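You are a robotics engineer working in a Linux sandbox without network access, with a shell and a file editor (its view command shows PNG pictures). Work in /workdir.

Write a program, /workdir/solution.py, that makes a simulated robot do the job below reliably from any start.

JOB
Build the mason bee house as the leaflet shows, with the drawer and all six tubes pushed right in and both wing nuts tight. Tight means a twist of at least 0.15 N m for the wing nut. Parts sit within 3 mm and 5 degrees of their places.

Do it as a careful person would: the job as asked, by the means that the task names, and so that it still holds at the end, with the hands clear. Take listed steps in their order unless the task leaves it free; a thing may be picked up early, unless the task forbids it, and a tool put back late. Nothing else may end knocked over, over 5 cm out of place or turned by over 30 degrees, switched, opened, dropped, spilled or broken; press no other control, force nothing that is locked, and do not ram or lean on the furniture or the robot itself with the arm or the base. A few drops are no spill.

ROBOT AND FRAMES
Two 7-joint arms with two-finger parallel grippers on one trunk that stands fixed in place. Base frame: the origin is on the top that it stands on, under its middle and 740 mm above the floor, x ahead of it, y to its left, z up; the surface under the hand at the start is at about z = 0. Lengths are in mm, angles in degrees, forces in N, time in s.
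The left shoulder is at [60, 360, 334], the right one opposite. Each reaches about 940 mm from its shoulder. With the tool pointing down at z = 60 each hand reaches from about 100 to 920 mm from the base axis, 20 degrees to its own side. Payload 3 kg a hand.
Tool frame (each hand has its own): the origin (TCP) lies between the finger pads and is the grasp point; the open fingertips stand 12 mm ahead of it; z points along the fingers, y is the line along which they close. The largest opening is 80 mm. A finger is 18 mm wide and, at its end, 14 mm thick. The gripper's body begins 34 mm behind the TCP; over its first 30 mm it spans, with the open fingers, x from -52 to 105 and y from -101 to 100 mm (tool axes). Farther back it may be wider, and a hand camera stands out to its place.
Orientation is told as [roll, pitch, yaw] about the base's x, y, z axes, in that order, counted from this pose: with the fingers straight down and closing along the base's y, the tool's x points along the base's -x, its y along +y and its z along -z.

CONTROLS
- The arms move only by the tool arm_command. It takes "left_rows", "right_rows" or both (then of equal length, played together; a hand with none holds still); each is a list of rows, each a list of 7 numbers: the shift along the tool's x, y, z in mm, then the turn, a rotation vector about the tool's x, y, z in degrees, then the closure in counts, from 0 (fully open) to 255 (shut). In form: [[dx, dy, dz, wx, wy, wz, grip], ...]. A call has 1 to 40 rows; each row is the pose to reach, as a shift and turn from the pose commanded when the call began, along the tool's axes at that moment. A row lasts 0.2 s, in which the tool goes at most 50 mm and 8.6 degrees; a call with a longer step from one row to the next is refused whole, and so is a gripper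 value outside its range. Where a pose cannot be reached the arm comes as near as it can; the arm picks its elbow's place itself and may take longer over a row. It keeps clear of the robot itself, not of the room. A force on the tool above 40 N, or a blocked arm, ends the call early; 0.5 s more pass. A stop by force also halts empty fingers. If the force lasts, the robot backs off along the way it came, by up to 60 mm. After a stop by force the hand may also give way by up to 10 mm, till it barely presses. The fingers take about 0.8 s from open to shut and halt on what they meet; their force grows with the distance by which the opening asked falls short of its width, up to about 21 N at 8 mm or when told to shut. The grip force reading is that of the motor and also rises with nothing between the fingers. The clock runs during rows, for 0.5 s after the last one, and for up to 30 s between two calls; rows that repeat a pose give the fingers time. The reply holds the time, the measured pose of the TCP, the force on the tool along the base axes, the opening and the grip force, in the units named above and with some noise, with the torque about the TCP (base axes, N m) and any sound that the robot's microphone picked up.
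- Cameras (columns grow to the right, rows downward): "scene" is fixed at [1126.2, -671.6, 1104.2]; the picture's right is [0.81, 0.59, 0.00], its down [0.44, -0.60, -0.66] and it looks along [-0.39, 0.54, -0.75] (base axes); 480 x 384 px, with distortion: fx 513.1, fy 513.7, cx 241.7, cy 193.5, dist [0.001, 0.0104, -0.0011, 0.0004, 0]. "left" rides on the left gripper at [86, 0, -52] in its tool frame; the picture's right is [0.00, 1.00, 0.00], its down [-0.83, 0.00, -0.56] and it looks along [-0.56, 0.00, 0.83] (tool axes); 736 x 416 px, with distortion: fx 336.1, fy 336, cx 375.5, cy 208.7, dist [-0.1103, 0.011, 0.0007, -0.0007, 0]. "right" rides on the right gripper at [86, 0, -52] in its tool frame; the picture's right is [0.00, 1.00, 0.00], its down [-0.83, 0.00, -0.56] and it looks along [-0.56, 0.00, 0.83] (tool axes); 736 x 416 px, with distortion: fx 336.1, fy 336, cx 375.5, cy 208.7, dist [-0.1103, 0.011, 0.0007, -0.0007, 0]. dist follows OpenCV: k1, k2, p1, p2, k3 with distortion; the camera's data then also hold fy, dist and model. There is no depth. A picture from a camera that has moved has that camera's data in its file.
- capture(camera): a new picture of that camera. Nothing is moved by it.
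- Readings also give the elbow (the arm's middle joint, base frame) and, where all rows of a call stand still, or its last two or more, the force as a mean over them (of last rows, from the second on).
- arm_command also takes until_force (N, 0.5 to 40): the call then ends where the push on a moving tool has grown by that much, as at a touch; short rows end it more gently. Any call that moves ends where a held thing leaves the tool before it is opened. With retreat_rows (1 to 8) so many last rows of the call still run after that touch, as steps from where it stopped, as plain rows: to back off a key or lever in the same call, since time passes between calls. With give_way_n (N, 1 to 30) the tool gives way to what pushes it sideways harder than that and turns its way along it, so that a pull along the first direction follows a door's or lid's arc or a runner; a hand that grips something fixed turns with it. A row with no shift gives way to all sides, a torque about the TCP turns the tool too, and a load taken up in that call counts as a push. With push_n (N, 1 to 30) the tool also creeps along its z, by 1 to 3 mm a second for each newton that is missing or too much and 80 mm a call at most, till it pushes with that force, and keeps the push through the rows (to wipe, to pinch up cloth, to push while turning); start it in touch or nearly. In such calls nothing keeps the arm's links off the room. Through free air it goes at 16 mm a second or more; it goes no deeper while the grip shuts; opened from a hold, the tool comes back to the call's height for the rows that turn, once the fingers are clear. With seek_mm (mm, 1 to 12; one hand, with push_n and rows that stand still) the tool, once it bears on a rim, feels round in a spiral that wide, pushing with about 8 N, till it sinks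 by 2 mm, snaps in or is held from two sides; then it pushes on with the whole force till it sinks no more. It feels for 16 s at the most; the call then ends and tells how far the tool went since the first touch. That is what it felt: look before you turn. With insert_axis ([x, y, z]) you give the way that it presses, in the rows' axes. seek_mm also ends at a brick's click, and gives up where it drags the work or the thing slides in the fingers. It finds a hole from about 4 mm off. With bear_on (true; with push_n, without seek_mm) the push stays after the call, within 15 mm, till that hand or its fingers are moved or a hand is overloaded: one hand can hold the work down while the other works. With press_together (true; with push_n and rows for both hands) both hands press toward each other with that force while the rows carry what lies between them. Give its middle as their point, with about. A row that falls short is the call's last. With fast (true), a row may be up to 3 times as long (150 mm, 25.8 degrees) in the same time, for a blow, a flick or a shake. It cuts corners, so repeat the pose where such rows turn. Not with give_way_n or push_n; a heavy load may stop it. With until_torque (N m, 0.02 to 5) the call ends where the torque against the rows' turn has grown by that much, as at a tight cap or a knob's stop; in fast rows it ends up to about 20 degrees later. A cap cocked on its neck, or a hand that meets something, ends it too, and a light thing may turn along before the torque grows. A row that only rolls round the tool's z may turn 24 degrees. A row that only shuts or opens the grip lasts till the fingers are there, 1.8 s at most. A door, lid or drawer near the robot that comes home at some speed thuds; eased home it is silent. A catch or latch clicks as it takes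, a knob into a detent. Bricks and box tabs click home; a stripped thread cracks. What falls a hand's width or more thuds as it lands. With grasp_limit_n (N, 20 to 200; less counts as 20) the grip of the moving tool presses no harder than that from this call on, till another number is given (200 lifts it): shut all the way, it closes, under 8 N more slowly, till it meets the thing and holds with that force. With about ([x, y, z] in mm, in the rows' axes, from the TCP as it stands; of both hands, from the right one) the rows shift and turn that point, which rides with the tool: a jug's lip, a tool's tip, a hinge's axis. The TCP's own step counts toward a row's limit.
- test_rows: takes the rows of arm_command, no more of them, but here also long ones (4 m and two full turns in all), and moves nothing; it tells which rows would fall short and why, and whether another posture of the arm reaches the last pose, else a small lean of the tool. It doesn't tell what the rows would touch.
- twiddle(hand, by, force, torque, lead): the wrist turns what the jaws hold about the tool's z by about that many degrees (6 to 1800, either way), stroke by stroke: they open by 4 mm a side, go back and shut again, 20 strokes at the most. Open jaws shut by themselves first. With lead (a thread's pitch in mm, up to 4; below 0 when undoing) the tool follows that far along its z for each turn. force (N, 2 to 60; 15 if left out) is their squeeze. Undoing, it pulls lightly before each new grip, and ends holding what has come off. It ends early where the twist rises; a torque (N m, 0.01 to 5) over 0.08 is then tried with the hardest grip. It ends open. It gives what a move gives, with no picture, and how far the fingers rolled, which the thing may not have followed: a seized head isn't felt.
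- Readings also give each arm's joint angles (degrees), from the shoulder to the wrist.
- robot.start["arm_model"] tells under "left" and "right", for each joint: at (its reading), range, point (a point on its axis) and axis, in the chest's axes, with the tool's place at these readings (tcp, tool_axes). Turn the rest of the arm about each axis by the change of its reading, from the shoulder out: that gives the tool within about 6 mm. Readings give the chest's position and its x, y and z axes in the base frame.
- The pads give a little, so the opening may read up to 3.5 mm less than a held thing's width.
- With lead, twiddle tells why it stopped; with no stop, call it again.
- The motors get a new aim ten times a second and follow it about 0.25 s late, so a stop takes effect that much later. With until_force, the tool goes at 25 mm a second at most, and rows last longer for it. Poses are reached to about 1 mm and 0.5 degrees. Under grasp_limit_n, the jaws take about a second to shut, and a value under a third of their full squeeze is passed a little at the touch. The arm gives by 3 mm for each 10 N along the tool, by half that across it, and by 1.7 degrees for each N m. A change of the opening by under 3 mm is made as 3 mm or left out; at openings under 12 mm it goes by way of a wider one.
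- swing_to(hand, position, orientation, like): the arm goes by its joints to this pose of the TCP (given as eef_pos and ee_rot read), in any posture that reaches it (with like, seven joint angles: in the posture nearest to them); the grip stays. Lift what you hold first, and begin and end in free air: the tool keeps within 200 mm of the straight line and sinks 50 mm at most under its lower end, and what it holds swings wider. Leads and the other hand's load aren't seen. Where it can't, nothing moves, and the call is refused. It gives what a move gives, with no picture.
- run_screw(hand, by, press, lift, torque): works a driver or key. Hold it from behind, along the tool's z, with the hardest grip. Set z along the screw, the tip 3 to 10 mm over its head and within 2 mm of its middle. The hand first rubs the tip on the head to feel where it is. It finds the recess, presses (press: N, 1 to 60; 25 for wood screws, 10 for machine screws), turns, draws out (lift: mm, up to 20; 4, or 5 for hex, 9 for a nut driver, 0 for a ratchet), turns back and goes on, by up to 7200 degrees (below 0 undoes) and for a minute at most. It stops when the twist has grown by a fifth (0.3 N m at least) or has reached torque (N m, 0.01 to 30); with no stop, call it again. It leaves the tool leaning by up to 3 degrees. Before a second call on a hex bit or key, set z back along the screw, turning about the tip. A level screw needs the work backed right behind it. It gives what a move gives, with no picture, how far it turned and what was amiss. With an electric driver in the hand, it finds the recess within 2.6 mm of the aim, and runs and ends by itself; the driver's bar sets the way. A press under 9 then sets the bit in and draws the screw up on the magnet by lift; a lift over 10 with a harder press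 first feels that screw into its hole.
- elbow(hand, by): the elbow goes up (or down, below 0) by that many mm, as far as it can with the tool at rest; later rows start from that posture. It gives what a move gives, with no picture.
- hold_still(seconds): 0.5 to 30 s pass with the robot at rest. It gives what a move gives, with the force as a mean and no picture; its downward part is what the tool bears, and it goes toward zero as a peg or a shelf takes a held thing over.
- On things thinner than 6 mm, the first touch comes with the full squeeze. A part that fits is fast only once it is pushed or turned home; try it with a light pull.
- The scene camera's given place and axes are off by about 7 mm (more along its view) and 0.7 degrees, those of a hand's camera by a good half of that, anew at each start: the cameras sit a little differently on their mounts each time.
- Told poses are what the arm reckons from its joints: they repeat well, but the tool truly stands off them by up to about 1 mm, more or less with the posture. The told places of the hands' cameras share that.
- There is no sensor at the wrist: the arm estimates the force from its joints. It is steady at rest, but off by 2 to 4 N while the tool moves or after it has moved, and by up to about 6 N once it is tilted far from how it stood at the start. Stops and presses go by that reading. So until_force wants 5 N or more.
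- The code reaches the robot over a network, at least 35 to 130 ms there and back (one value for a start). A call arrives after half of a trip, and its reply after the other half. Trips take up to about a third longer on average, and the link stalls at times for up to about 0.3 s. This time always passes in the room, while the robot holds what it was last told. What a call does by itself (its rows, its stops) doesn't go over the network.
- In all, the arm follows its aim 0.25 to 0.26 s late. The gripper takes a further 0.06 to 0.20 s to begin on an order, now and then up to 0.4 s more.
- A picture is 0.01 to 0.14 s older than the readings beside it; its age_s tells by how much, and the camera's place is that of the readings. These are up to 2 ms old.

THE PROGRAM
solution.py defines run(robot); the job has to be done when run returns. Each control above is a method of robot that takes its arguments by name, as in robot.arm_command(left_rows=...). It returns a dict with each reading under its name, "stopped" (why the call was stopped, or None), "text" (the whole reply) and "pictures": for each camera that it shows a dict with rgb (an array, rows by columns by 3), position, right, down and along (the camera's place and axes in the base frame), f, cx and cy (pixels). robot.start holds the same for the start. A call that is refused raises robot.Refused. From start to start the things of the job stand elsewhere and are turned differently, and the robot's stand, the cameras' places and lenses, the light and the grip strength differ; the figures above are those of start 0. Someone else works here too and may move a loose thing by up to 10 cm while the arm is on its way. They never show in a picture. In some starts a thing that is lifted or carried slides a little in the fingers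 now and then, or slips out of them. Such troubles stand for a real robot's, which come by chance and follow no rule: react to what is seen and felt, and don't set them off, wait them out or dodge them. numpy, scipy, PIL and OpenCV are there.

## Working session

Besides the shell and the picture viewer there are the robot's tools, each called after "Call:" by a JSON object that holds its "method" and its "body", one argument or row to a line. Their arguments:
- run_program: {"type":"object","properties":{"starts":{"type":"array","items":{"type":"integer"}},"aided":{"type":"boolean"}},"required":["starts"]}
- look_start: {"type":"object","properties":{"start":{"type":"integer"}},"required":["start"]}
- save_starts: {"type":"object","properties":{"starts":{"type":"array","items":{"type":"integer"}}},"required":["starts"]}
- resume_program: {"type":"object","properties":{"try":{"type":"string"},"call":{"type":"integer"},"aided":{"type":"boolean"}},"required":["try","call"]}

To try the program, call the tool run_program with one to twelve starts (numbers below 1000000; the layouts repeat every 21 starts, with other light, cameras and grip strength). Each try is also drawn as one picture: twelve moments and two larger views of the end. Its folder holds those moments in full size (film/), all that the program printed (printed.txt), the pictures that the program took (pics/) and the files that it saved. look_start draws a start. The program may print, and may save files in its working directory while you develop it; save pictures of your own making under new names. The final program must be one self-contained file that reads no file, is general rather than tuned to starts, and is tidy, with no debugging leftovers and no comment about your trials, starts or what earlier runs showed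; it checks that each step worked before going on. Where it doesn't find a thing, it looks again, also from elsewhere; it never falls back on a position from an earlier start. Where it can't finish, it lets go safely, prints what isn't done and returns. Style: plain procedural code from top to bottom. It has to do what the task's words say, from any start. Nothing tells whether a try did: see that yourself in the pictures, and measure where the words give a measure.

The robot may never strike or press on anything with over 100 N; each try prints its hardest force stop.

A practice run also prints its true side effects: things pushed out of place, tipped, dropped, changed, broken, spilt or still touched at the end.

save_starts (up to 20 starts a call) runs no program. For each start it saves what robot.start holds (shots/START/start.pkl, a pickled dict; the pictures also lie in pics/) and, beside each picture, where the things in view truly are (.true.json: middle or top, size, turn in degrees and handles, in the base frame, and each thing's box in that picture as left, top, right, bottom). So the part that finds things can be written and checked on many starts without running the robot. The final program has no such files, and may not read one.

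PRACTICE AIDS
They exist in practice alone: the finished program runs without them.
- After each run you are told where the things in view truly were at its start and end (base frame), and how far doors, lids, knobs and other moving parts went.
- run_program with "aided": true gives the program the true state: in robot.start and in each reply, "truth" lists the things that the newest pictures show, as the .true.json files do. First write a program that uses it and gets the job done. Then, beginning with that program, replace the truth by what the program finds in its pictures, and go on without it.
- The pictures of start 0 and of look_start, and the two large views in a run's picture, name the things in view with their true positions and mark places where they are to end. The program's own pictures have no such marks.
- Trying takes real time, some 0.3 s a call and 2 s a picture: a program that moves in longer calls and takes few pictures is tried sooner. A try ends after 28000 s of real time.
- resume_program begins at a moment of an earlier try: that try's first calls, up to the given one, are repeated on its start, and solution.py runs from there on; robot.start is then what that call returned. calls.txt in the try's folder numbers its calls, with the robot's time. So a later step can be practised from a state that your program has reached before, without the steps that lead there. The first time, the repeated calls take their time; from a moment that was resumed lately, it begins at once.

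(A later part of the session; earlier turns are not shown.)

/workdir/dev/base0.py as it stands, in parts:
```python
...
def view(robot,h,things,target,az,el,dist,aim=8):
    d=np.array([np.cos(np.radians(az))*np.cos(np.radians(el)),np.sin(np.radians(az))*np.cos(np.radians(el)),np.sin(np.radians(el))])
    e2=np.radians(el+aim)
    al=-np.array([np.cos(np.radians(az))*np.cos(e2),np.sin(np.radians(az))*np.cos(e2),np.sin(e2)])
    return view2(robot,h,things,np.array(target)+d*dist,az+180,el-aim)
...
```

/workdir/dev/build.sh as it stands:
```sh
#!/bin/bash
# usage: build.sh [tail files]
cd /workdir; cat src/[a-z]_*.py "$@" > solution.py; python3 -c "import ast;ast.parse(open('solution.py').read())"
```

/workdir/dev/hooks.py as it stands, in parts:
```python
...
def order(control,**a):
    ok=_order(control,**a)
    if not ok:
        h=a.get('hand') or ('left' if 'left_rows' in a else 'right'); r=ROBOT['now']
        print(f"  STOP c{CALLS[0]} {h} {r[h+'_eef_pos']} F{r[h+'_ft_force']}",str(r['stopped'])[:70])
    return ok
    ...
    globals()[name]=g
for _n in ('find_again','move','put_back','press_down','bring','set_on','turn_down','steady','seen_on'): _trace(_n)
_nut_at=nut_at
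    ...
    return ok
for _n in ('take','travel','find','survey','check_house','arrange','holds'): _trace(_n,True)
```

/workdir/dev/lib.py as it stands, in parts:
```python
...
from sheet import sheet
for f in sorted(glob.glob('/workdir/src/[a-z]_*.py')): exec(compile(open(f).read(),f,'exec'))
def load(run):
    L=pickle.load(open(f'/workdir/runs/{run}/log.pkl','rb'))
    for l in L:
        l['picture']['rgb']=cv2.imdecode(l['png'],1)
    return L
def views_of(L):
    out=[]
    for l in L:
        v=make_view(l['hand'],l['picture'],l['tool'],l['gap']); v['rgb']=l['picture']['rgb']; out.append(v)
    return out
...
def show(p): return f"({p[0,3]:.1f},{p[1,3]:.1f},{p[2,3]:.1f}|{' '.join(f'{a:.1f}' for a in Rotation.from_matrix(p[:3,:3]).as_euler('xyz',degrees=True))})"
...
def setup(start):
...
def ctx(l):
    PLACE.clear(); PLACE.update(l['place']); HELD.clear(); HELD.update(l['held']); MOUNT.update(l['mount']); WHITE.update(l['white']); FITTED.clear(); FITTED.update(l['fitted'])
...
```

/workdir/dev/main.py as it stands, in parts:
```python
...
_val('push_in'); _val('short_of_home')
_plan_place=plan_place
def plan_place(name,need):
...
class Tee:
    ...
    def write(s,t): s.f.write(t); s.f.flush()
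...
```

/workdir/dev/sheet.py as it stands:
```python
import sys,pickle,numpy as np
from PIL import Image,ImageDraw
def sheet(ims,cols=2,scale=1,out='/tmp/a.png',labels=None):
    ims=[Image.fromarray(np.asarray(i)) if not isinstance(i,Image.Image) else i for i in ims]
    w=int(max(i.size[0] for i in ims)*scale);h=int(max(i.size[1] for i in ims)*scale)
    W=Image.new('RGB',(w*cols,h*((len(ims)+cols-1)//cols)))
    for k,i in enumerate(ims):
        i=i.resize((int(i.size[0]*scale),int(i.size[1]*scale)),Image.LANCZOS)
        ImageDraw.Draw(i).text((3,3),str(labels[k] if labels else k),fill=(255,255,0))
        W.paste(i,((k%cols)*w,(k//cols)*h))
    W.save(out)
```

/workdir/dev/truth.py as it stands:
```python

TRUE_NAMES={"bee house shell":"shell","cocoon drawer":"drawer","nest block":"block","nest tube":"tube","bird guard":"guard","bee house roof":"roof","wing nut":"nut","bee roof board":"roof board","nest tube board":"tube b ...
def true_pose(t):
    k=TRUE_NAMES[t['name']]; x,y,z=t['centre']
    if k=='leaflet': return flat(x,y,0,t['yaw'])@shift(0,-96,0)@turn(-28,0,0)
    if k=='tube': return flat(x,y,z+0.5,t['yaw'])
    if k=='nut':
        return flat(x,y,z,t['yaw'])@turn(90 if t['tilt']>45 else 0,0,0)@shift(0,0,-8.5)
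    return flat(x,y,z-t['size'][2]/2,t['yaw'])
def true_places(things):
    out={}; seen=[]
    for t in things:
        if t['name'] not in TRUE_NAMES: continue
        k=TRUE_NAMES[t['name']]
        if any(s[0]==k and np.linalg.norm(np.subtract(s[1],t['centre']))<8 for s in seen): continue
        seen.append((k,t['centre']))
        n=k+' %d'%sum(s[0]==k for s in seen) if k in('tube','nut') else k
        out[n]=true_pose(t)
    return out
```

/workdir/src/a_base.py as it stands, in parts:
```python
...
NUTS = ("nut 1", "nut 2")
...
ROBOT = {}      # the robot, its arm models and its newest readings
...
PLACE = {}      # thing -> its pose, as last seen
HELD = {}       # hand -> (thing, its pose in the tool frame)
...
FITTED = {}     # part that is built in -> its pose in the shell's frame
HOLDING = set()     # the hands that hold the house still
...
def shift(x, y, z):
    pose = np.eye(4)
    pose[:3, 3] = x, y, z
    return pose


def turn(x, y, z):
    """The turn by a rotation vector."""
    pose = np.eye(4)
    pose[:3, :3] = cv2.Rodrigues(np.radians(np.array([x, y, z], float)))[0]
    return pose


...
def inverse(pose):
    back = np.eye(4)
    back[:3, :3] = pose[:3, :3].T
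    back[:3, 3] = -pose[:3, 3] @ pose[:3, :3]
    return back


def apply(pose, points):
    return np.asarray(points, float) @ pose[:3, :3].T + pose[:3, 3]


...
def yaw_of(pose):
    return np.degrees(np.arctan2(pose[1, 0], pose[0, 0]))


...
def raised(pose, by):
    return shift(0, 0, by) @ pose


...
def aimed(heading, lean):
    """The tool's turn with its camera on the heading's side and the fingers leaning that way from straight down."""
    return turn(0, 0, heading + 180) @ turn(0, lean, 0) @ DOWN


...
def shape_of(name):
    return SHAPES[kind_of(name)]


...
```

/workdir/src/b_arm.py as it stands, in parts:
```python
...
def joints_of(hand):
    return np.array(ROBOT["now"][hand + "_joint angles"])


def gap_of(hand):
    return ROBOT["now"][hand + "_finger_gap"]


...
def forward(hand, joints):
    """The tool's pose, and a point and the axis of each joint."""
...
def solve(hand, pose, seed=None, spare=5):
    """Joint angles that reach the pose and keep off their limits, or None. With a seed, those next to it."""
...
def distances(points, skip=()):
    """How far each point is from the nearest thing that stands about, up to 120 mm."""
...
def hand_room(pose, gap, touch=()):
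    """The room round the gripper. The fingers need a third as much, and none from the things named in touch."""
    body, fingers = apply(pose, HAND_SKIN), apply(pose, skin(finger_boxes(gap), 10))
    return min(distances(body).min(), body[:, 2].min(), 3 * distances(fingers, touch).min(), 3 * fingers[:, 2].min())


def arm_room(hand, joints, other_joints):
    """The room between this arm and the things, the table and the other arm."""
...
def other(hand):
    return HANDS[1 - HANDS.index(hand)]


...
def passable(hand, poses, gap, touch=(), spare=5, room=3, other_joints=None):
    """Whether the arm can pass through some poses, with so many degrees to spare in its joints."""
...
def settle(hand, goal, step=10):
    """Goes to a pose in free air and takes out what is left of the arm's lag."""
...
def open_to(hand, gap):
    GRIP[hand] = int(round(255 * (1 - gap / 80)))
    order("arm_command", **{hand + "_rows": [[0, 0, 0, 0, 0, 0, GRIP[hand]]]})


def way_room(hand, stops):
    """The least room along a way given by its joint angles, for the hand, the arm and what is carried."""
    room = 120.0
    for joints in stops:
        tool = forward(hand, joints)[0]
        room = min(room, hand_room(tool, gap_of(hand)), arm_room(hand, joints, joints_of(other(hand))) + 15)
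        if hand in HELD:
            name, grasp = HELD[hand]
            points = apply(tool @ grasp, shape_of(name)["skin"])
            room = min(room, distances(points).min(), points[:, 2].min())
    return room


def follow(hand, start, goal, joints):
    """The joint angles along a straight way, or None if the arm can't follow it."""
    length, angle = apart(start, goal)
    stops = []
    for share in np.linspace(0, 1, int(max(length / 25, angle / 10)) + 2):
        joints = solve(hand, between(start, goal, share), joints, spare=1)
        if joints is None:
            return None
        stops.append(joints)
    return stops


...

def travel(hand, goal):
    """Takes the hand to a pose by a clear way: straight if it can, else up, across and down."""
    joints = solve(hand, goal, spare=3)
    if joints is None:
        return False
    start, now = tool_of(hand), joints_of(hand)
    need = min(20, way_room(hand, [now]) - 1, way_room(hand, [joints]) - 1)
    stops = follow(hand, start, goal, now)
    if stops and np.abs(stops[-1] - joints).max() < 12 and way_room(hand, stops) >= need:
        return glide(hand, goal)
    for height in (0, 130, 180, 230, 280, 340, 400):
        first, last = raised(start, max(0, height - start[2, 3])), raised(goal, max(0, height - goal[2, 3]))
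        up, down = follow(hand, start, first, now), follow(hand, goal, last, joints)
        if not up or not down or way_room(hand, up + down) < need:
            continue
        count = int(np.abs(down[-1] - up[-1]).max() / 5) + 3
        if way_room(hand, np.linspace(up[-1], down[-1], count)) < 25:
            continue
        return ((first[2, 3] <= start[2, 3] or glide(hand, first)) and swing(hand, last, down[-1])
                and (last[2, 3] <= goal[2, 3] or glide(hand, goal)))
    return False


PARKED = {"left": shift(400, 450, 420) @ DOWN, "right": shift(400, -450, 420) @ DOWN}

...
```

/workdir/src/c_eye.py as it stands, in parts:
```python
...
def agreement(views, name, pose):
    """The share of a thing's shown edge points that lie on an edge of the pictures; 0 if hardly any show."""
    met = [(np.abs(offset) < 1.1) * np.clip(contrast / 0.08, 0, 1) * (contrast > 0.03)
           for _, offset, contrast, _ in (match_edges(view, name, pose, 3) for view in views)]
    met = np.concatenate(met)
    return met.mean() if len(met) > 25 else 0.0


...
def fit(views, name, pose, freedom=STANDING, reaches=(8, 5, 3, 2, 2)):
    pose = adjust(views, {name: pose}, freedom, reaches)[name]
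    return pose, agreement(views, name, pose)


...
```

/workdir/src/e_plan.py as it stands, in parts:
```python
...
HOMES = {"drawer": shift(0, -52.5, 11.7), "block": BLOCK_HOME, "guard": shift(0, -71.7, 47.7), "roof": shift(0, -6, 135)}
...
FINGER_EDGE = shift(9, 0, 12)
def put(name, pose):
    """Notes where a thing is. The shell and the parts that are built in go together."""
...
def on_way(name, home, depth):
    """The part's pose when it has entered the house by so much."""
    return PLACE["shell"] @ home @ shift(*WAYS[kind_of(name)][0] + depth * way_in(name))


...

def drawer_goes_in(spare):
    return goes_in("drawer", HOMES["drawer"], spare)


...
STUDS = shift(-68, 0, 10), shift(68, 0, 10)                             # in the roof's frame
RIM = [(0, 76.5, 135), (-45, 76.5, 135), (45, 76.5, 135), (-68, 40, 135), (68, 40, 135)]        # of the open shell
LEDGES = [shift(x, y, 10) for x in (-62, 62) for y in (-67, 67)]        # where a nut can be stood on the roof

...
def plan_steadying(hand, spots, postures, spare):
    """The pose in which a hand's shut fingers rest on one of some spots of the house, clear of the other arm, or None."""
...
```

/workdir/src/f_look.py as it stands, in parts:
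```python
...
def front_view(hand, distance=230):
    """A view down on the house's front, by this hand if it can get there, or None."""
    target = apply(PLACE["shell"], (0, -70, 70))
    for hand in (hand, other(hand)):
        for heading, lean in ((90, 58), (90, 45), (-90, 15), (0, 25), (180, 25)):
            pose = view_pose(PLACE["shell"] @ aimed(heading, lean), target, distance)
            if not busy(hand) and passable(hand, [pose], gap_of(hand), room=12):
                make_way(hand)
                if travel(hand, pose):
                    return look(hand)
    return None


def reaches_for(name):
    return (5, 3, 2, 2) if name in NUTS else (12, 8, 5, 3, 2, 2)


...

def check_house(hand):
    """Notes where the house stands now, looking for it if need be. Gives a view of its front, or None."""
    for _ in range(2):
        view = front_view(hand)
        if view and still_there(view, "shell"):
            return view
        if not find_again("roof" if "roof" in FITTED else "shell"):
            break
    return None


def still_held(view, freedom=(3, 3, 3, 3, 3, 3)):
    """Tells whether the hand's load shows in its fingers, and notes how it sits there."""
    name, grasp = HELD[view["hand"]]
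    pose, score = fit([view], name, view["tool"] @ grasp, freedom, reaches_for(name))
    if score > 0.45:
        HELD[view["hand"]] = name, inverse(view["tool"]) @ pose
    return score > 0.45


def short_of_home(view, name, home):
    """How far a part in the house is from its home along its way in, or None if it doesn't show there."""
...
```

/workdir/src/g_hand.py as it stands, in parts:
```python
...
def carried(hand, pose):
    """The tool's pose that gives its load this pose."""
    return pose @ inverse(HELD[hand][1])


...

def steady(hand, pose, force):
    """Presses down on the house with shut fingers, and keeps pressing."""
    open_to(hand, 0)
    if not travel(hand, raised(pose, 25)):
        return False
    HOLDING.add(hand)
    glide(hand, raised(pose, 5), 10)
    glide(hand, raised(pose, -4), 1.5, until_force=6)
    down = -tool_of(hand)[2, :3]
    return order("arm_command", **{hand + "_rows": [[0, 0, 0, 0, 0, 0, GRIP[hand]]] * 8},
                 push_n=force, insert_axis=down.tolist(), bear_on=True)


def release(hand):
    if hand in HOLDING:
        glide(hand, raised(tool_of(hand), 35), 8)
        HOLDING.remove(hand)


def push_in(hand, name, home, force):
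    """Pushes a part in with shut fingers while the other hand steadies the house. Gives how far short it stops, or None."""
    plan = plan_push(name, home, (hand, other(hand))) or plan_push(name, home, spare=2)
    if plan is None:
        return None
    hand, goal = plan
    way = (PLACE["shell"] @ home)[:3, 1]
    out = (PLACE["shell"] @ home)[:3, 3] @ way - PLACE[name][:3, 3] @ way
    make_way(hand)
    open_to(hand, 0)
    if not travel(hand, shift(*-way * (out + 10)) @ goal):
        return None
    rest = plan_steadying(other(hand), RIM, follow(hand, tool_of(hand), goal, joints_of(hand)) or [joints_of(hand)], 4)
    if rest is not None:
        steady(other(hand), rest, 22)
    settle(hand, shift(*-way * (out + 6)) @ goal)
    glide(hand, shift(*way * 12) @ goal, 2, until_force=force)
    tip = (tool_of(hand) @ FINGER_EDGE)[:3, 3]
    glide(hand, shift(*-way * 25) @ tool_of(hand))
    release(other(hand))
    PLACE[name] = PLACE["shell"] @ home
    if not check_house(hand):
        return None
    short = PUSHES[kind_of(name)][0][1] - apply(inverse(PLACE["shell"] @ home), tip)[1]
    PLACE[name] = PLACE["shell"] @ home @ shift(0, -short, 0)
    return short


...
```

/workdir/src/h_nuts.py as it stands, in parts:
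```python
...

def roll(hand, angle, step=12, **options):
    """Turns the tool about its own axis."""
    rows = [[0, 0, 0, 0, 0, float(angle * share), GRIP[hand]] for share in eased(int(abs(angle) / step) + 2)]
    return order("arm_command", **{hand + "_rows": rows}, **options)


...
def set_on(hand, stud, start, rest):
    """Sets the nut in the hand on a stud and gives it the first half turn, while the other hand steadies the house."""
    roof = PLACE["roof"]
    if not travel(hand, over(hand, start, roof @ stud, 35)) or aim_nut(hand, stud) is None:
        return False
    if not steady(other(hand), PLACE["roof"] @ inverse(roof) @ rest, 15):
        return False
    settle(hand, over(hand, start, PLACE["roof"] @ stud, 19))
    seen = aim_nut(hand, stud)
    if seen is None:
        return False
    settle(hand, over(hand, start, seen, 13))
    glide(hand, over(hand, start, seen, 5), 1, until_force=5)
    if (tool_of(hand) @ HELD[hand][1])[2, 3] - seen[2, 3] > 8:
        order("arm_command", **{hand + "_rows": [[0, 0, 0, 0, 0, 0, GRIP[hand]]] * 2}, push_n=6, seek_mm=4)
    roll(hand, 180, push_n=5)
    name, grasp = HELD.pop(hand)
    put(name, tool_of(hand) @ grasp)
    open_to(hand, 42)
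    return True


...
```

```bash
cd /workdir; for s in 31 46 42; do echo == $s; cut -c1-140 runs/033_start$s/full.txt; done
```

```text
== 31
find(tube board) -> False c24
  v9-10 nut 1 r14 (411.2,-189.7,15.7|89.7 1.9 -39.1) 0.46 0.61
  v11-12 nut 2 r14 (548.6,-133.8,6.9|90.0 -3.7 9.4) 0.41 0.62
MARK survey call=51 t=97.6
  v13 drawer (-0.0,0.5,-0.0|0.1 0.3 -0.1) 0.78
  v14 held drawer (-0.0,0.2,0.8|-0.2 -0.0 0.1) 0.72
  v15 held drawer (0.2,-0.1,0.4|0.1 -0.2 -0.0) 0.74
  v15 shell (-0.4,0.3,0.0|-0.1 0.0 -0.0) 0.84
  v16 held drawer (-0.0,-0.0,0.0|-0.0 0.1 -0.0) 0.78
  v16 shell (-0.1,-0.1,0.2|-0.1 0.1 0.1) 0.89
  v17 held drawer (-0.1,0.1,-0.7|0.1 -0.1 -0.0) 0.79
  v17 shell (-0.3,-0.0,0.1|0.1 0.1 -0.0) 0.78
bring(left,drawer) -> True c90
  STOP c100 right [404.4, -90.9, 150.8] F[0.2, 2.0, 0.7] stopped in row 7 (right hand): the force on the tool changed by as muc
steady(right) -> True c101
  v18 shell (5.6,3.9,0.1|0.5 0.1 3.3) 0.60
push_in(left,drawer) = -5.2 c115
travel(right) -> False c119
steady(right) -> False c119
  v19 shell (-0.4,5.8,0.1|-0.1 0.1 0.2) 0.58
push_in(left,drawer) = -4.7 c131
travel(right) -> False c135
steady(right) -> False c135
  v20 shell (0.1,7.1,0.0|-0.1 -0.0 -0.1) 0.57
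push_in(left,drawer) = -5.1 c147
holds(left) -> False c147
put_back(left) -> False c147
holds(right) -> False c147
put_back(right) -> False c147
== 46
  v6-7 nut 1 r14 (449.9,-116.6,15.2|89.9 1.8 -125.6) 0.63 0.70
  v8-9 nut 2 r14 (500.0,-104.8,8.1|-0.0 -0.0 90.2) 0.58 0.82
MARK survey call=42 t=81.4
  v10 drawer (-0.8,-0.7,-0.5|-0.0 0.2 -0.1) 0.85
  v11 held drawer (0.7,1.0,0.9|0.0 0.1 0.2) 0.79
  v12 held drawer (0.0,-0.0,-0.0|-0.0 -0.0 0.0) 0.78
  v12 shell (-0.7,1.0,-0.1|0.1 -0.1 -0.0) 0.84
  v13 held drawer (-0.1,0.0,-0.1|-0.0 0.1 0.0) 0.76
  v13 shell (-0.2,-0.2,-0.2|-0.0 0.1 0.1) 0.79
  v14 held drawer (0.5,0.1,1.4|0.7 0.3 0.0) 0.79
  v14 shell (0.0,0.4,-0.1|-0.0 0.1 0.0) 0.68
bring(left,drawer) -> True c81
  STOP c91 right [441.1, 59.5, 150.6] F[0.5, -1.4, 2.5] stopped in row 7 (right hand): the force on the tool changed by as muc
steady(right) -> True c92
  v15 shell (0.1,7.3,0.3|0.0 0.3 0.6) 0.61
push_in(left,drawer) = -4.0 c106
  STOP c113 right [434.0, 58.5, 149.0] F[3.1, 0.2, 2.3] stopped in row 7 (right hand): the force on the tool changed by as muc
steady(right) -> True c114
  v16 shell (0.6,7.9,0.1|-0.0 0.0 0.4) 0.61
push_in(left,drawer) = -3.4 c128
travel(right) -> False c132
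steady(right) -> False c132
  v17 shell (-0.3,6.4,0.0|0.1 0.1 0.0) 0.60
push_in(left,drawer) = -5.1 c144
holds(left) -> False c144
put_back(left) -> False c144
holds(right) -> False c144
put_back(right) -> False c144
== 42
  v6-7 nut 1 r14 (376.0,-155.4,8.1|90.0 9.3 -63.3) 0.38 0.61
  v8-9 nut 2 r14 (525.9,-126.3,15.8|90.3 -1.2 127.5) 0.50 0.76
MARK survey call=40 t=78.8
plan_place shell (527.0,12.3,1.1|-0.0 0.1 -99.7) -> (553.7,9.8,0.0|0.0 0.0 -104.9) left lift 7 2s
  v10 shell (0.7,0.7,-0.4|0.1 -0.2 -0.2) 0.93
  v11 shell (0.6,0.7,-1.1|0.4 -0.1 0.2) 0.93
move(shell,left) -> True c60
  v12 drawer (0.1,-1.0,-0.7|-0.1 -0.1 0.1) 0.74
  v13 held drawer (0.2,1.0,0.2|0.3 0.4 0.1) 0.85
travel(left) -> False c77
bring(left,drawer) -> False c77
  v14 shell (-0.2,0.5,0.4|-0.2 0.2 0.3) 0.77
  v15 held drawer (-0.1,0.2,-0.3|0.2 0.0 -0.0) 0.76
travel(left) -> False c85
bring(left,drawer) -> False c85
  v16 shell (0.0,-0.1,0.1|0.0 -0.3 -0.1) 0.72
  v17 held drawer (0.0,0.0,-0.0|0.0 -0.0 0.0) 0.75
travel(left) -> False c91
bring(left,drawer) -> False c91
  v18 shell (0.1,0.1,0.0|0.0 0.3 0.1) 0.77
put_back(left) -> False c100
find_again(drawer) -> True c111
  v22 drawer (-0.2,-0.1,-0.2|-0.2 0.2 0.1) 0.79
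  v23 held drawer (0.1,0.7,0.8|0.2 0.1 0.1) 0.82
travel(left) -> False c126
bring(left,drawer) -> False c126
  v24 shell (-0.5,0.1,0.1|0.0 0.1 0.0) 0.73
  v25 held drawer (-0.1,0.2,-0.2|0.1 0.0 -0.0) 0.74
travel(left) -> False c134
bring(left,drawer) -> False c134
  v26 shell (-0.2,-0.0,-0.1|-0.1 0.0 -0.1) 0.78
  v27 held drawer (-0.0,0.0,0.0|0.0 0.1 -0.0) 0.75
travel(left) -> False c140
bring(left,drawer) -> False c140
  v28 shell (0.1,-0.0,0.0|-0.0 -0.1 0.0) 0.73
put_back(left) -> False c149
find_again(drawer) -> True c160
  v32 drawer (-0.6,-0.7,-0.1|-0.2 0.1 -0.0) 0.81
  v33 held drawer (0.3,0.0,0.8|0.3 0.1 0.0) 0.82
travel(left) -> False c175
bring(left,drawer) -> False c175
  v34 shell (-0.1,0.1,0.1|0.0 -0.0 0.1) 0.74
  v35 held drawer (-0.1,0.1,-0.2|-0.0 0.0 -0.0) 0.79
travel(left) -> False c182
bring(left,drawer) -> False c182
  v36 shell (-0.0,0.0,0.0|-0.0 0.0 0.1) 0.76
  v37 held drawer (-0.0,-0.0,0.0|-0.0 0.0 -0.0) 0.83
travel(left) -> False c188
bring(left,drawer) -> False c188
  v38 shell (-0.0,0.1,0.1|0.0 0.2 -0.2) 0.74
put_back(left) -> False c197
find_again(drawer) -> True c208
  v42 drawer (-0.2,-0.3,-0.2|-0.1 0.2 -0.0) 0.80
  v43 held drawer (0.1,0.2,0.8|0.2 0.1 0.1) 0.86
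travel(left) -> False c223
bring(left,drawer) -> False c223
  v44 shell (0.3,-0.2,-0.3|-0.0 -0.3 0.1) 0.74
  v45 held drawer (-0.1,0.2,-0.1|0.0 0.1 0.0) 0.79
travel(left) -> False c231
bring(left,drawer) -> False c231
  v46 shell (0.4,0.1,0.0|0.1 -0.0 -0.1) 0.76
  v47 held drawer (0.0,-0.0,0.0|-0.0 -0.0 0.0) 0.77
travel(left) -> False c237
bring(left,drawer) -> False c237
  v48 shell (0.1,-0.0,-0.1|-0.0 -0.1 -0.0) 0.76
  STOP c244 left [689.4, 252.8, 38.6] F[-0.9, 0.8, -0.6] stopped in row 12 (left hand): the force on the tool changed by as muc
put_back(left) -> False c246
find_again(drawer) -> True c257
  v52 drawer (-0.6,-0.5,-0.3|-0.1 0.1 0.0) 0.79
  v53 held drawer (0.5,0.7,0.5|0.2 0.1 -0.1) 0.82
travel(left) -> False c272
bring(left,drawer) -> False c272
  STOP c276 right [400.1, -450.2, 419.9] F[0.1, 0.0, -0.3] stopped (left hand): the held thing left the tool; the commanded pose 
travel(right) -> False c276
  v54 shell (-0.1,0.1,0.7|0.1 0.1 -0.0) 0.79
holds(left) -> False c280
holds(left) -> False c281
holds(left) -> False c281
put_back(left) -> False c281
find_again(drawer) -> True c292
holds(left) -> False c292
put_back(left) -> False c292
holds(right) -> False c292
put_back(right) -> False c292
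```

```bash
cd /workdir && sed -n '88,104p' runs/033_start46/calls.txt | cut -c1-260; cat > /tmp/d1.py <<'E'
exec(open('/workdir/dev/lib.py').read())
L=load('033_start42'); st=pickle.loads(list(pickle.load(open('/workdir/runs/033_start42/states.pkl','rb')).values())[0])
setup(0); ROBOT.update(st[-2]); ctx(L[13]); h='left'
ROBOT['now']['left_finger_gap']=25
start=L[13]['tool']; now=solve(h,start); goal=carried(h,on_way('drawer',HOMES['drawer'],-16)); joints=solve(h,goal,spare=3)
print(show(start),show(goal),np.round(now),np.round(joints), way_room(h,[now]),way_room(h,[joints]))
need = min(20, way_room(h, [now]) - 1, way_room(h, [joints]) - 1)
for height in (0, 130, 180, 230, 280, 340, 400):
    first, last = raised(start, max(0, height - start[2, 3])), raised(goal, max(0, height - goal[2, 3]))
    up, down = follow(h, start, first, now), follow(h, goal, last, joints)
    print(height, up and way_room(h,up), down and [round(way_room(h,[d])) for d in down], up and down and way_room(h,np.linspace(up[-1],down[-1],30)), down and np.round(down[-1]))
print(ROBOT[h]['range'])
E
python3 /tmp/d1.py
```

```text
88 139.3 s arm_command
89 142.6 s swing_to
90 144.0 s arm_command
91 146.0 s arm_command
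92 148.1 s arm_command
93 149.0 s arm_command
94 150.0 s hold_still
95 150.8 s arm_command
96 151.8 s hold_still
97 152.6 s arm_command
98 153.6 s hold_still
99 159.3 s arm_command
100 160.2 s arm_command
101 162.0 s arm_command
102 165.4 s swing_to
103 167.2 s arm_command
104 171.6 s swing_to
(689.6,251.4,63.1|179.6 -0.3 92.8) (377.0,54.9,37.9|179.9 -0.2 -104.6) [  9.  38.   1. 107.  -1.  35. -76.] [ 53.  21.  -7. 147.  12.  13. 111.] 20.4642379956831 7.4607877492413195
0 20.4642379956831 [7, 7] 0.0 [ 53.  21.  -7. 147.  12.  13. 111.]
130 20.4642379956831 [7, 16, 16, 16, 16] 0.0 [ 57.   4. -13. 149.   3.  27. 117.]
180 20.4642379956831 None None None
230 20.4642379956831 None None None
280 20.4642379956831 None None None
340 20.4642379956831 None None None
400 20.4642379956831 None None None
[[-164.  164.]
 [ -99.   99.]
 [-164.  164.]
 [   6.  174.]
 [-164.  164.]
 [ -33.  179.]
 [-209.  119.]]
```

```bash
cd /workdir && cat > dev/ed.py <<'E'
def sub(p,a,b):
    s=open(p).read(); assert s.count(a)==1,(p,a[:60],s.count(a)); open(p,'w').write(s.replace(a,b))
def cut(p,a,b,new=''):
    s=open(p).read(); i=s.index(a); j=s.index(b,i) if b else len(s); open(p,'w').write(s[:i]+new+s[j:]); return s[i:j]
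A,B,C,D,P,F,G,H,Z=['/workdir/src/'+n+'.py' for n in 'a_base b_arm c_eye d_find e_plan f_look g_hand h_nuts z_run'.split()]
E
python3 - <<'E'
exec(open('/workdir/dev/ed.py').read())
cut(B,'def way_room','def follow','''def way_room(hand, joints):
    """The least room that the hand, the arm and what is carried have in a posture."""
    tool = forward(hand, joints)[0]
    room = min(hand_room(tool, gap_of(hand)), arm_room(hand, joints, joints_of(other(hand))) + 15)
    if hand in HELD:
        name, grasp = HELD[hand]
        points = apply(tool @ grasp, shape_of(name)["skin"])
        room = min(room, distances(points).min(), points[:, 2].min())
    return room


''')
cut(B,'def travel','PARKED =','''def rise(hand, pose, joints, height, need):
    """The pose and the joint angles that the hand gets to by going straight up, to a height at the most."""
    while pose[2, 3] < height - 5:
        above = raised(pose, min(25, height - pose[2, 3]))
        higher = solve(hand, above, joints, spare=1)
        if higher is None or way_room(hand, higher) < need:
            break
        pose, joints = above, higher
    return pose, joints


def swings_clear(hand, a, b):
    """Whether the arm has room between two postures. Next to them a little less will do."""
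    stops = np.linspace(a, b, int(np.abs(b - a).max() / 4) + 3)
    ramp = np.arange(len(stops)) * 0.7 - 1
    needs = np.minimum(np.minimum(way_room(hand, a) + ramp, way_room(hand, b) + ramp[::-1]), 25).clip(8)
    return all(way_room(hand, joints) >= need for joints, need in zip(stops, needs))


def travel(hand, goal):
    """Takes the hand to a pose by a clear way: straight if it can, else up, across and down."""
    joints = solve(hand, goal, spare=2)
    if joints is None:
        return False
    start, now = tool_of(hand), joints_of(hand)
    need = min(20, way_room(hand, now) - 2, way_room(hand, joints) - 2)
    stops = follow(hand, start, goal, now)
    if (stops and (len(stops) < 5 or np.abs(stops[-1] - joints).max() < 12)
            and all(way_room(hand, stop) >= need for stop in stops)):
        return glide(hand, goal)
    for arch in (0, 12, 25, 40):
        for height in (0, 130, 180, 230, 280, 340, 400):
            (first, a), (last, b) = rise(hand, start, now, height, need), rise(hand, goal, joints, height, need)
            vias = [via + arch * np.array([0, -1, 0, -0.5, 0, 1.5, 0]) for via in (a, b) if arch]
            if (min(way_room(hand, a), way_room(hand, b)) >= (10 if arch else 25)
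                    and all(swings_clear(hand, *pair) for pair in zip([a] + vias, vias + [b]))):
                return ((first is start or glide(hand, first))
                        and all(swing(hand, forward(hand, via)[0], via) for via in vias)
                        and swing(hand, last, b) and (last is goal or glide(hand, goal)))
    return False


''')
sub(P,'''RIM = [(0, 76.5, 135), (-45, 76.5, 135), (45, 76.5, 135), (-68, 40, 135), (68, 40, 135)]        # of the open shell
''','')
sub(P,'''def drawer_goes_in''','''def plan_backing(hand, point, postures, spare=4):
    """The pose in which a hand's shut fingers stand behind the shell, against a push on a point of it, or None."""
    for height in (max(point[2], 55), point[2] + 30, 122):
        for lean in (55, 42, 68):
            for aside in (0, 25, -25, 50, -50):
                edge = shift(point[0], 83.5 + 13.5 * abs(np.sin(np.radians(aside))), min(height, 122))
                pose = PLACE["shell"] @ edge @ aimed(aside - 90, lean) @ inverse(FINGER_EDGE)
                if all(passable(hand, [pose @ shift(0, 0, -25), pose], 0, ("shell", *FITTED), spare, other_joints=joints)
                       for joints in postures):
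                    return pose
    return None


def drawer_goes_in''')
s=cut(G,'def steady','def release')
sub(H,'def roll(',s.replace(', force):','):').replace('push_n=force','push_n=15').replace('on the house','on the roof')+'def roll(')
sub(H,'@ rest, 15):','@ rest):')
sub(G,'glide(hand, raised(tool_of(hand), 35), 8)\n        HOLDING','glide(hand, tool_of(hand) @ shift(0, 0, -35), 8)\n        HOLDING')
sub(G,'def release(hand):','''def back_up(hand, point, postures):
    """Sets a hand's shut fingers behind the shell, if there is room for that."""
    pose = plan_backing(hand, point, postures)
    if pose is not None:
        open_to(hand, 0)
        if travel(hand, pose @ shift(0, 0, -25)):
            HOLDING.add(hand)
            glide(hand, pose, 5, until_force=8)


def release(hand):''')
cut(G,'    rest = plan_steadying(other(hand), RIM','    tip = ','''    back_up(other(hand), home[:3, 3], [joints_of(hand), *(follow(hand, tool_of(hand), goal, joints_of(hand)) or [])[-1:]])
    settle(hand, shift(*-way * (out + 6)) @ goal)
    glide(hand, shift(*way * (8 + 0.5 * force * (other(hand) in HOLDING))) @ goal, 2, until_force=force)
''')
sub(G,'while the other hand steadies the house. Gives how far short it stops, or None','while the other hand backs the house. Gives how far short it stops, or None')
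cut(F,'def reaches_for','def check_house','''def refit(view, name, pose, freedom, nudges):
    """Fits a thing's pose from where it is thought to be and, till the fit is good, from some poses beside that."""
    fits = []
    for nudge in [np.eye(4), *nudges]:
        fits.append(fit([view], name, nudge @ pose, freedom, (5, 3, 2, 2) if name in NUTS else (12, 8, 5, 3, 2, 2)))
        if fits[-1][1] > 0.75 or name in NUTS:
            break
    return max(fits, key=lambda entry: entry[1])


def still_there(view, name):
    """Tells whether a thing shows about where it is thought to be, and notes its exact pose."""
    up = np.abs(PLACE[name][2, :3]) > 0.7
    nudges = [shift(*apply(turn(0, 0, yaw_of(PLACE[name]) + angle), (far, 0, 0)))
              for far in (6, 13) for angle in range(0, 360, 90)]
    pose, score = refit(view, name, PLACE[name], np.where([*~up, *up], 10, 0.3), nudges)
    if score > 0.45:
        put(name, pose)
    return score > 0.45


''')
sub(F,'''    pose, score = fit([view], name, view["tool"] @ grasp, freedom, reaches_for(name))
''','''    slides = [shift(x, 0, z) @ turn(0, tilt, 0) for x, z, tilt in
              ((0, 6, 0), (0, 0, 10), (0, 0, -10), (6, 0, 0), (-6, 0, 0), (0, 0, 22), (0, 0, -22))]
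    nudges = [view["tool"] @ slide @ inverse(view["tool"]) for slide in slides]
    pose, score = refit(view, name, view["tool"] @ grasp, freedom, nudges)
''')
E
cat > /tmp/d1.py <<'E'
exec(open('/workdir/dev/lib.py').read())
L=load('033_start42'); st=pickle.loads(list(pickle.load(open('/workdir/runs/033_start42/states.pkl','rb')).values())[0])
setup(0); ROBOT.update(st[-2]); ctx(L[13]); h='left'
ROBOT['now']['left_finger_gap']=25
start=L[13]['tool']; now=solve(h,start); goal=carried(h,on_way('drawer',HOMES['drawer'],-16))
tool_of=lambda h:start; ROBOT['now']['left_joint angles']=now
glide=lambda h,p:print('glide',show(p)) or True
swing=lambda h,p,j:print('swing',show(p),np.round(j),way_room(h,j)) or True
t=time.time(); print(travel(h,goal),time.time()-t)
L=load('033_start46')
for i in (15,16,17):
    ctx(L[i]); v=views_of([L[i]])[0]; b=PLACE['shell']; still_there(v,'shell'); print(show(PLACE['shell']),agreement([v],'shell',PLACE['shell']), short_of_home(v,'drawer',HOMES['drawer']))
E
python3 /tmp/d1.py
```

```text
False 6.876097917556763
(507.9,67.0,0.1|-0.1 0.3 97.2) 0.83454597 -0.16468882587171407
(499.7,66.5,0.2|-0.1 0.3 97.6) 0.84292144 -0.010000350486542686
(493.6,65.4,0.2|-0.2 0.3 97.6) 0.83277947 -0.2709480653123393
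```

```bash
cd /workdir && cat > /tmp/d1.py <<'E'
exec(open('/workdir/dev/lib.py').read())
L=load('033_start42'); st=pickle.loads(list(pickle.load(open('/workdir/runs/033_start42/states.pkl','rb')).values())[0])
setup(0); ROBOT.update(st[-2]); ctx(L[13]); h='left'
ROBOT['now']['left_finger_gap']=25
start=L[13]['tool']; now=solve(h,start); goal=carried(h,on_way('drawer',HOMES['drawer'],-16)); joints=solve(h,goal,spare=2)
print({n:show(p) for n,p in PLACE.items() if n in('leaflet','shell')})
for height in (130,230):
  (first,a),(last,b)=rise(h,start,now,height,5),rise(h,goal,joints,height,5)
  print(show(last),np.round(b))
  for arch in (12,25,40):
    vias = [via + arch * np.array([0, -1, 0, -0.5, 0, 1.5, 0]) for via in (a, b)]
    print(arch,[show(forward(h,v)[0]) for v in vias])
    for p,q in zip([a] + vias, vias + [b]): print([round(way_room(h,j)) for j in np.linspace(p,q,int(np.abs(p-q).max()/4)+3)])
E
python3 /tmp/d1.py
```

```text
{'leaflet': '(295.9,80.2,2.8|-24.6 -0.0 94.0)', 'shell': '(553.5,9.3,0.5|0.0 -0.1 -104.5)'}
(377.0,54.9,130.0|179.9 -0.2 -104.6) [ 57.   4. -13. 149.   3.  27. 117.]
12 ['(691.6,252.7,282.6|179.5 -0.6 93.0)', '(381.2,37.0,234.2|178.1 -2.9 -105.1)']
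[49, 57, 57, 57, 57, 57, 57]
[57, 57, 57, 57, 57, 57, 57, 57, 57, 57, 57, 57, 57, 57, 57, 57, 57, 57, 57, 57, 57, 57, 57, 57, 57, 57, 57, 57, 57, 57, 57, 57, 57, 57, 57, 57, 57, 57, 57, 57, 57, 57, 57, 57, 57, 57, 57, 57, 57, 57, 57]
[57, 56, 39, 23, 12, 13, 16]
25 ['(644.5,261.9,447.2|179.4 -0.9 93.3)', '(364.1,48.7,355.2|176.3 -5.7 -106.3)']
[49, 57, 57, 57, 57, 57, 57, 57, 57, 57, 57, 57]
[57, 57, 57, 57, 57, 57, 57, 57, 57, 57, 57, 57, 57, 57, 57, 57, 57, 57, 57, 57, 57, 57, 57, 57, 57, 57, 57, 57, 57, 57, 57, 57, 57, 57, 57, 57, 57, 57, 57, 57, 57, 57, 57, 57, 57, 57, 57, 57, 57, 57, 57]
[57, 57, 57, 57, 57, 57, 57, 48, 30, 13, 13, 16]
40 ['(528.3,282.2,614.8|179.4 -1.1 93.8)', '(315.6,105.5,487.2|174.8 -8.4 -108.7)']
[49, 57, 57, 57, 57, 57, 57, 57, 57, 57, 57, 57, 57, 57, 57, 57, 57]
[57, 57, 57, 57, 57, 57, 57, 57, 57, 57, 57, 57, 57, 57, 57, 57, 57, 57, 57, 57, 57, 57, 57, 57, 57, 57, 57, 57, 57, 57, 57, 57, 57, 57, 57, 57, 57, 57, 57, 57, 57, 57, 57, 57, 57, 57, 57, 57, 57, 57, 57]
[57, 57, 57, 57, 57, 57, 57, 57, 57, 57, 57, 57, 57, 51, 31, 14, 13, 16]
(377.0,54.9,137.9|179.9 -0.2 -104.6) [ 57.   3. -13. 149.   2.  28. 118.]
12 ['(663.2,257.0,382.6|179.5 -0.6 93.0)', '(380.3,39.5,242.3|178.2 -2.8 -105.0)']
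[57, 57, 57, 57, 57, 57, 57]
[57, 57, 57, 57, 57, 57, 57, 57, 57, 57, 57, 57, 57, 57, 57, 57, 57, 57, 57, 57, 57, 57, 57, 57, 57, 57, 57, 57, 57, 57, 57, 57, 57, 57, 57, 57, 57, 57, 57, 57, 57, 57, 57, 57, 57, 57, 57, 57, 57, 57, 57]
[57, 57, 47, 31, 16, 13, 16]
25 ['(586.0,270.8,537.5|179.5 -0.8 93.3)', '(362.2,54.0,362.7|176.4 -5.4 -106.2)']
[57, 57, 57, 57, 57, 57, 57, 57, 57, 57, 57, 57]
[57, 57, 57, 57, 57, 57, 57, 57, 57, 57, 57, 57, 57, 57, 57, 57, 57, 57, 57, 57, 57, 57, 57, 57, 57, 57, 57, 57, 57, 57, 57, 57, 57, 57, 57, 57, 57, 57, 57, 57, 57, 57, 57, 57, 57, 57, 57, 57, 57, 57, 57]
[57, 57, 57, 57, 57, 57, 57, 56, 37, 20, 13, 16]
40 ['(439.7,295.5,682.2|179.4 -1.0 93.6)', '(312.7,113.7,492.8|174.8 -8.1 -108.4)']
[57, 57, 57, 57, 57, 57, 57, 57, 57, 57, 57, 57, 57, 57, 57, 57, 57]
[57, 57, 57, 57, 57, 57, 57, 57, 57, 57, 57, 57, 57, 57, 57, 57, 57, 57, 57, 57, 57, 57, 57, 57, 57, 57, 57, 57, 57, 57, 57, 57, 57, 57, 57, 57, 57, 57, 57, 57, 57, 57, 57, 57, 57, 57, 57, 57, 57, 57, 57]
[57, 57, 57, 57, 57, 57, 57, 57, 57, 57, 57, 57, 57, 57, 39, 21, 13, 16]
```

```bash
cd /workdir && python3 - <<'E'
exec(open('/workdir/dev/ed.py').read())
sub(B,'ramp = np.arange(len(stops)) * 0.7 - 1','ramp = np.arange(len(stops)) * 0.7 - 5')
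cut(B,'    for arch in (0, 12, 25, 40):','    return False\n\n\nPARKED','''    ends = [(*rise(hand, start, now, height, need), *rise(hand, goal, joints, height, need))
            for height in (0, 130, 180, 230, 280, 340, 400)]
    for arch in (0, 12, 25, 40):
        for first, a, last, b in ends:
            vias = [via + arch * np.array([0, -1, 0, -0.5, 0, 1.5, 0]) for via in (a, b) if arch]
            legs = sorted(zip([a] + vias, vias + [b]), key=lambda leg: np.abs(leg[0] - leg[1]).max())
            if (min(way_room(hand, a), way_room(hand, b)) >= (10 if arch else 25)
                    and all(swings_clear(hand, *leg) for leg in legs)):
                return ((first is start or glide(hand, first))
                        and all(swing(hand, forward(hand, via)[0], via) for via in vias)
                        and swing(hand, last, b) and (last is goal or glide(hand, goal)))
''')
E
cat > /tmp/d1.py <<'E'
exec(open('/workdir/dev/lib.py').read())
L=load('033_start42'); st=pickle.loads(list(pickle.load(open('/workdir/runs/033_start42/states.pkl','rb')).values())[0])
setup(0); ROBOT.update(st[-2]); ctx(L[13]); h='left'
ROBOT['now']['left_finger_gap']=25
start=L[13]['tool']; now=solve(h,start); goal=carried(h,on_way('drawer',HOMES['drawer'],-16))
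tool_of=lambda h:start; ROBOT['now']['left_joint angles']=now
glide=lambda h,p:print('glide',show(p)) or True
swing=lambda h,p,j:print('swing',show(p),np.round(j),way_room(h,j)) or True
t=time.time(); print(travel(h,goal),time.time()-t)
E
python3 /tmp/d1.py
python3 - <<'E'
exec(open('/workdir/dev/ed.py').read())
sub('/workdir/dev/main.py','_plan_place=plan_place','''_pb=plan_backing
def plan_backing(h,p,*a):
    r=_pb(h,p,*a); print('backing',h,r is not None and show(inverse(PLACE['shell'])@r)); return r
_plan_place=plan_place''')
sub('/workdir/dev/hooks.py',"'arrange','holds')","'arrange')")
sub('/workdir/dev/hooks.py',"'move','put_back','press_down'","'move','press_down'")
sub('/workdir/dev/hooks.py',"F{r[h+'_ft_force']}\",str(r['stopped'])[:70])","F{r[h+'_ft_force']}\",str(r['stopped']).split('):')[-1][:34])")
sub('/workdir/dev/main.py','_plan_place=plan_place','''_holds=holds
def holds(h):
    n=HELD.get(h); r=_holds(h)
    if n and not r: print('DROPPED',n[0],show(PLACE[n[0]]),CALLS[0])
    return r
_plan_place=plan_place''')
E
dev/build.sh dev/hooks.py dev/main.py
```

```text
glide (689.6,251.4,180.0|179.6 -0.3 92.8)
swing (677.6,254.8,332.8|179.5 -0.6 93.0) [  9.  13.   1. 101.  -1.  65. -77.] 57.0
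swing (380.3,39.5,242.3|178.2 -2.8 -105.0) [ 57.  -9. -13. 143.   2.  46. 118.] 57.0
swing (377.0,54.9,137.9|179.9 -0.2 -104.6) [ 57.   3. -13. 149.   2.  28. 118.] 16.08904954603709
glide (377.0,54.9,37.9|179.9 -0.2 -104.6)
True 0.7564456462860107
```

Call:
{"method": "run_program", "body": {
  "starts": [31,42,46]
}}

```text
start 31: the program ran to its end; ended at 225 s after 127 calls; force stops 2, the hardest at 46 N; side effects: none; picture: runs/034_start31/film.png
truly, at the start (base frame, mm): bee house shell middle [478.0, -36.0, 78.0], turned 93.0 degrees; cocoon drawer middle [665.0, 136.0, 21.0], turned -109.0 degrees; nest block middle [399.0, -319.0, 50.0], turned -56.0 degrees; nest tube middle [633.0, -355.0, 22.0], turned 90.0 degrees; nest tube middle [633.0, -323.0, 22.0], turned 90.0 degrees; nest tube middle [633.0, -291.0, 22.0], turned 90.0 degrees; nest tube middle [633.0, -259.0, 22.0], turned 90.0 degrees; nest tube middle [633.0, -227.0, 22.0], turned 90.0 degrees; nest tube middle [633.0, -195.0, 22.0], turned 90.0 degrees; bird guard middle [595.0, 310.0, 52.0], turned 180.0 degrees; bee house roof middle [484.0, 185.0, 22.0], turned 90.0 degrees; wing nut middle [550.0, -142.0, 7.0], turned 7.0 degrees; wing nut middle [406.0, -196.0, 15.0], turned -39.0 degrees; bee roof board middle [545.0, 210.0, 13.0], turned 90.0 degrees; nest tube board middle [545.0, -275.0, 11.0], turned 90.0 degrees; bee house leaflet middle [199.0, 55.0, 133.0], turned 92.0 degrees
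truly, at the end (base frame, mm): bee house shell middle [473.0, -40.0, 78.0], turned 91.0 degrees; cocoon drawer middle [525.0, -39.0, 25.0], turned 91.0 degrees; nest block middle [399.0, -319.0, 50.0], turned -56.0 degrees; nest tube middle [633.0, -355.0, 22.0], turned 90.0 degrees; nest tube middle [633.0, -323.0, 22.0], turned 90.0 degrees; nest tube middle [633.0, -291.0, 22.0], turned 90.0 degrees; nest tube middle [633.0, -259.0, 22.0], turned 90.0 degrees; nest tube middle [633.0, -227.0, 22.0], turned 90.0 degrees; nest tube middle [633.0, -195.0, 22.0], turned 90.0 degrees; bird guard middle [595.0, 310.0, 52.0], turned 180.0 degrees; bee house roof middle [484.0, 185.0, 22.0], turned 90.0 degrees; wing nut middle [550.0, -142.0, 7.0], turned 7.0 degrees; wing nut middle [406.0, -196.0, 15.0], turned -39.0 degrees; kitchen scale middle [280.0, 700.0, 169.0], turned -90.0 degrees
Not done: drawer, block, tube 1, tube 2, tube 3, tube 4, tube 5, tube 6, guard, roof, nut 1, nut 2 cpu 35

start 42: the program ran to its end; ended at 210 s after 128 calls; force stops 0; side effects: none; picture: runs/034_start42/film.png
truly, at the start (base frame, mm): bee house shell middle [527.0, 12.0, 78.0], turned -100.0 degrees; cocoon drawer middle [654.0, 249.0, 21.0], turned 93.0 degrees; nest block middle [381.0, -287.0, 49.0], turned 114.0 degrees; nest tube middle [633.0, -305.0, 22.0], turned 90.0 degrees; nest tube middle [633.0, -273.0, 22.0], turned 90.0 degrees; nest tube middle [633.0, -241.0, 22.0], turned 90.0 degrees; nest tube middle [633.0, -209.0, 22.0], turned 90.0 degrees; nest tube middle [633.0, -177.0, 22.0], turned 90.0 degrees; nest tube middle [633.0, -145.0, 22.0], turned 90.0 degrees; bird guard middle [595.0, 362.0, 52.0], turned 178.0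 degrees; bee house roof middle [479.0, 241.0, 22.0], turned 88.0 degrees; wing nut middle [532.0, -121.0, 15.0], turned 128.0 degrees; wing nut middle [368.0, -159.0, 7.0], turned 114.0 degrees; nest tube board middle [545.0, -225.0, 11.0], turned 90.0 degrees; bee roof board middle [541.0, 264.0, 13.0], turned 88.0 degrees
truly, at the end (base frame, mm): bee house shell middle [554.0, 10.0, 78.0], turned -105.0 degrees; cocoon drawer middle [366.0, 56.0, 13.0], turned -38.0 degrees; nest block middle [381.0, -287.0, 49.0], turned 114.0 degrees; nest tube middle [633.0, -305.0, 22.0], turned 90.0 degrees; nest tube middle [633.0, -273.0, 22.0], turned 90.0 degrees; nest tube middle [633.0, -241.0, 22.0], turned 90.0 degrees; nest tube middle [633.0, -209.0, 22.0], turned 90.0 degrees; nest tube middle [633.0, -177.0, 22.0], turned 90.0 degrees; nest tube middle [633.0, -145.0, 22.0], turned 90.0 degrees; bird guard middle [595.0, 362.0, 52.0], turned 178.0 degrees; bee house roof middle [479.0, 241.0, 22.0], turned 88.0 degrees; wing nut middle [532.0, -121.0, 15.0], turned 128.0 degrees; wing nut middle [368.0, -159.0, 7.0], turned 114.0 degrees; kitchen scale middle [280.0, 750.0, 169.0], turned -90.0 degrees
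Not done: drawer, block, tube 1, tube 2, tube 3, tube 4, tube 5, tube 6, guard, roof, nut 1, nut 2 cpu 41

start 46: the program ran to its end; ended at 245 s after 139 calls; force stops 2, the hardest at 40 N; side effects: none; picture: runs/034_start46/film.png
truly, at the start (base frame, mm): bee house shell middle [522.0, 69.0, 78.0], turned 96.0 degrees; cocoon drawer middle [649.0, 275.0, 21.0], turned 90.0 degrees; nest block middle [397.0, -260.0, 50.0], turned -66.0 degrees; nest tube middle [633.0, -255.0, 22.0], turned 90.0 degrees; nest tube middle [633.0, -223.0, 22.0], turned 90.0 degrees; nest tube middle [633.0, -191.0, 22.0], turned 90.0 degrees; nest tube middle [633.0, -159.0, 22.0], turned 90.0 degrees; nest tube middle [633.0, -127.0, 22.0], turned 90.0 degrees; nest tube middle [633.0, -95.0, 22.0], turned 90.0 degrees; bird guard middle [595.0, 410.0, 52.0], turned -180.0 degrees; bee house roof middle [484.0, 285.0, 22.0], turned 90.0 degrees; wing nut middle [500.0, -105.0, 16.0], turned 90.0 degrees; wing nut middle [443.0, -112.0, 15.0], turned -124.0 degrees; bee roof board middle [545.0, 310.0, 13.0], turned 90.0 degrees; nest tube board middle [545.0, -175.0, 11.0], turned 90.0 degrees; bee house leaflet middle [206.0, -6.0, 133.0], turned 88.0 degrees
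truly, at the end (base frame, mm): bee house shell middle [510.0, 66.0, 78.0], turned 97.0 degrees; cocoon drawer middle [561.0, 72.0, 25.0], turned 97.0 degrees; nest block middle [397.0, -260.0, 50.0], turned -66.0 degrees; nest tube middle [633.0, -255.0, 22.0], turned 90.0 degrees; nest tube middle [633.0, -223.0, 22.0], turned 90.0 degrees; nest tube middle [633.0, -191.0, 22.0], turned 90.0 degrees; nest tube middle [633.0, -159.0, 22.0], turned 90.0 degrees; nest tube middle [633.0, -127.0, 22.0], turned 90.0 degrees; nest tube middle [633.0, -95.0, 22.0], turned 90.0 degrees; bird guard middle [595.0, 410.0, 52.0], turned -180.0 degrees; bee house roof middle [484.0, 285.0, 22.0], turned 90.0 degrees; wing nut middle [500.0, -105.0, 16.0], turned 90.0 degrees; wing nut middle [443.0, -112.0, 15.0], turned -124.0 degrees
Not done: drawer, block, tube 1, tube 2, tube 3, tube 4, tube 5, tube 6, guard, roof, nut 1, nut 2 cpu 32
```

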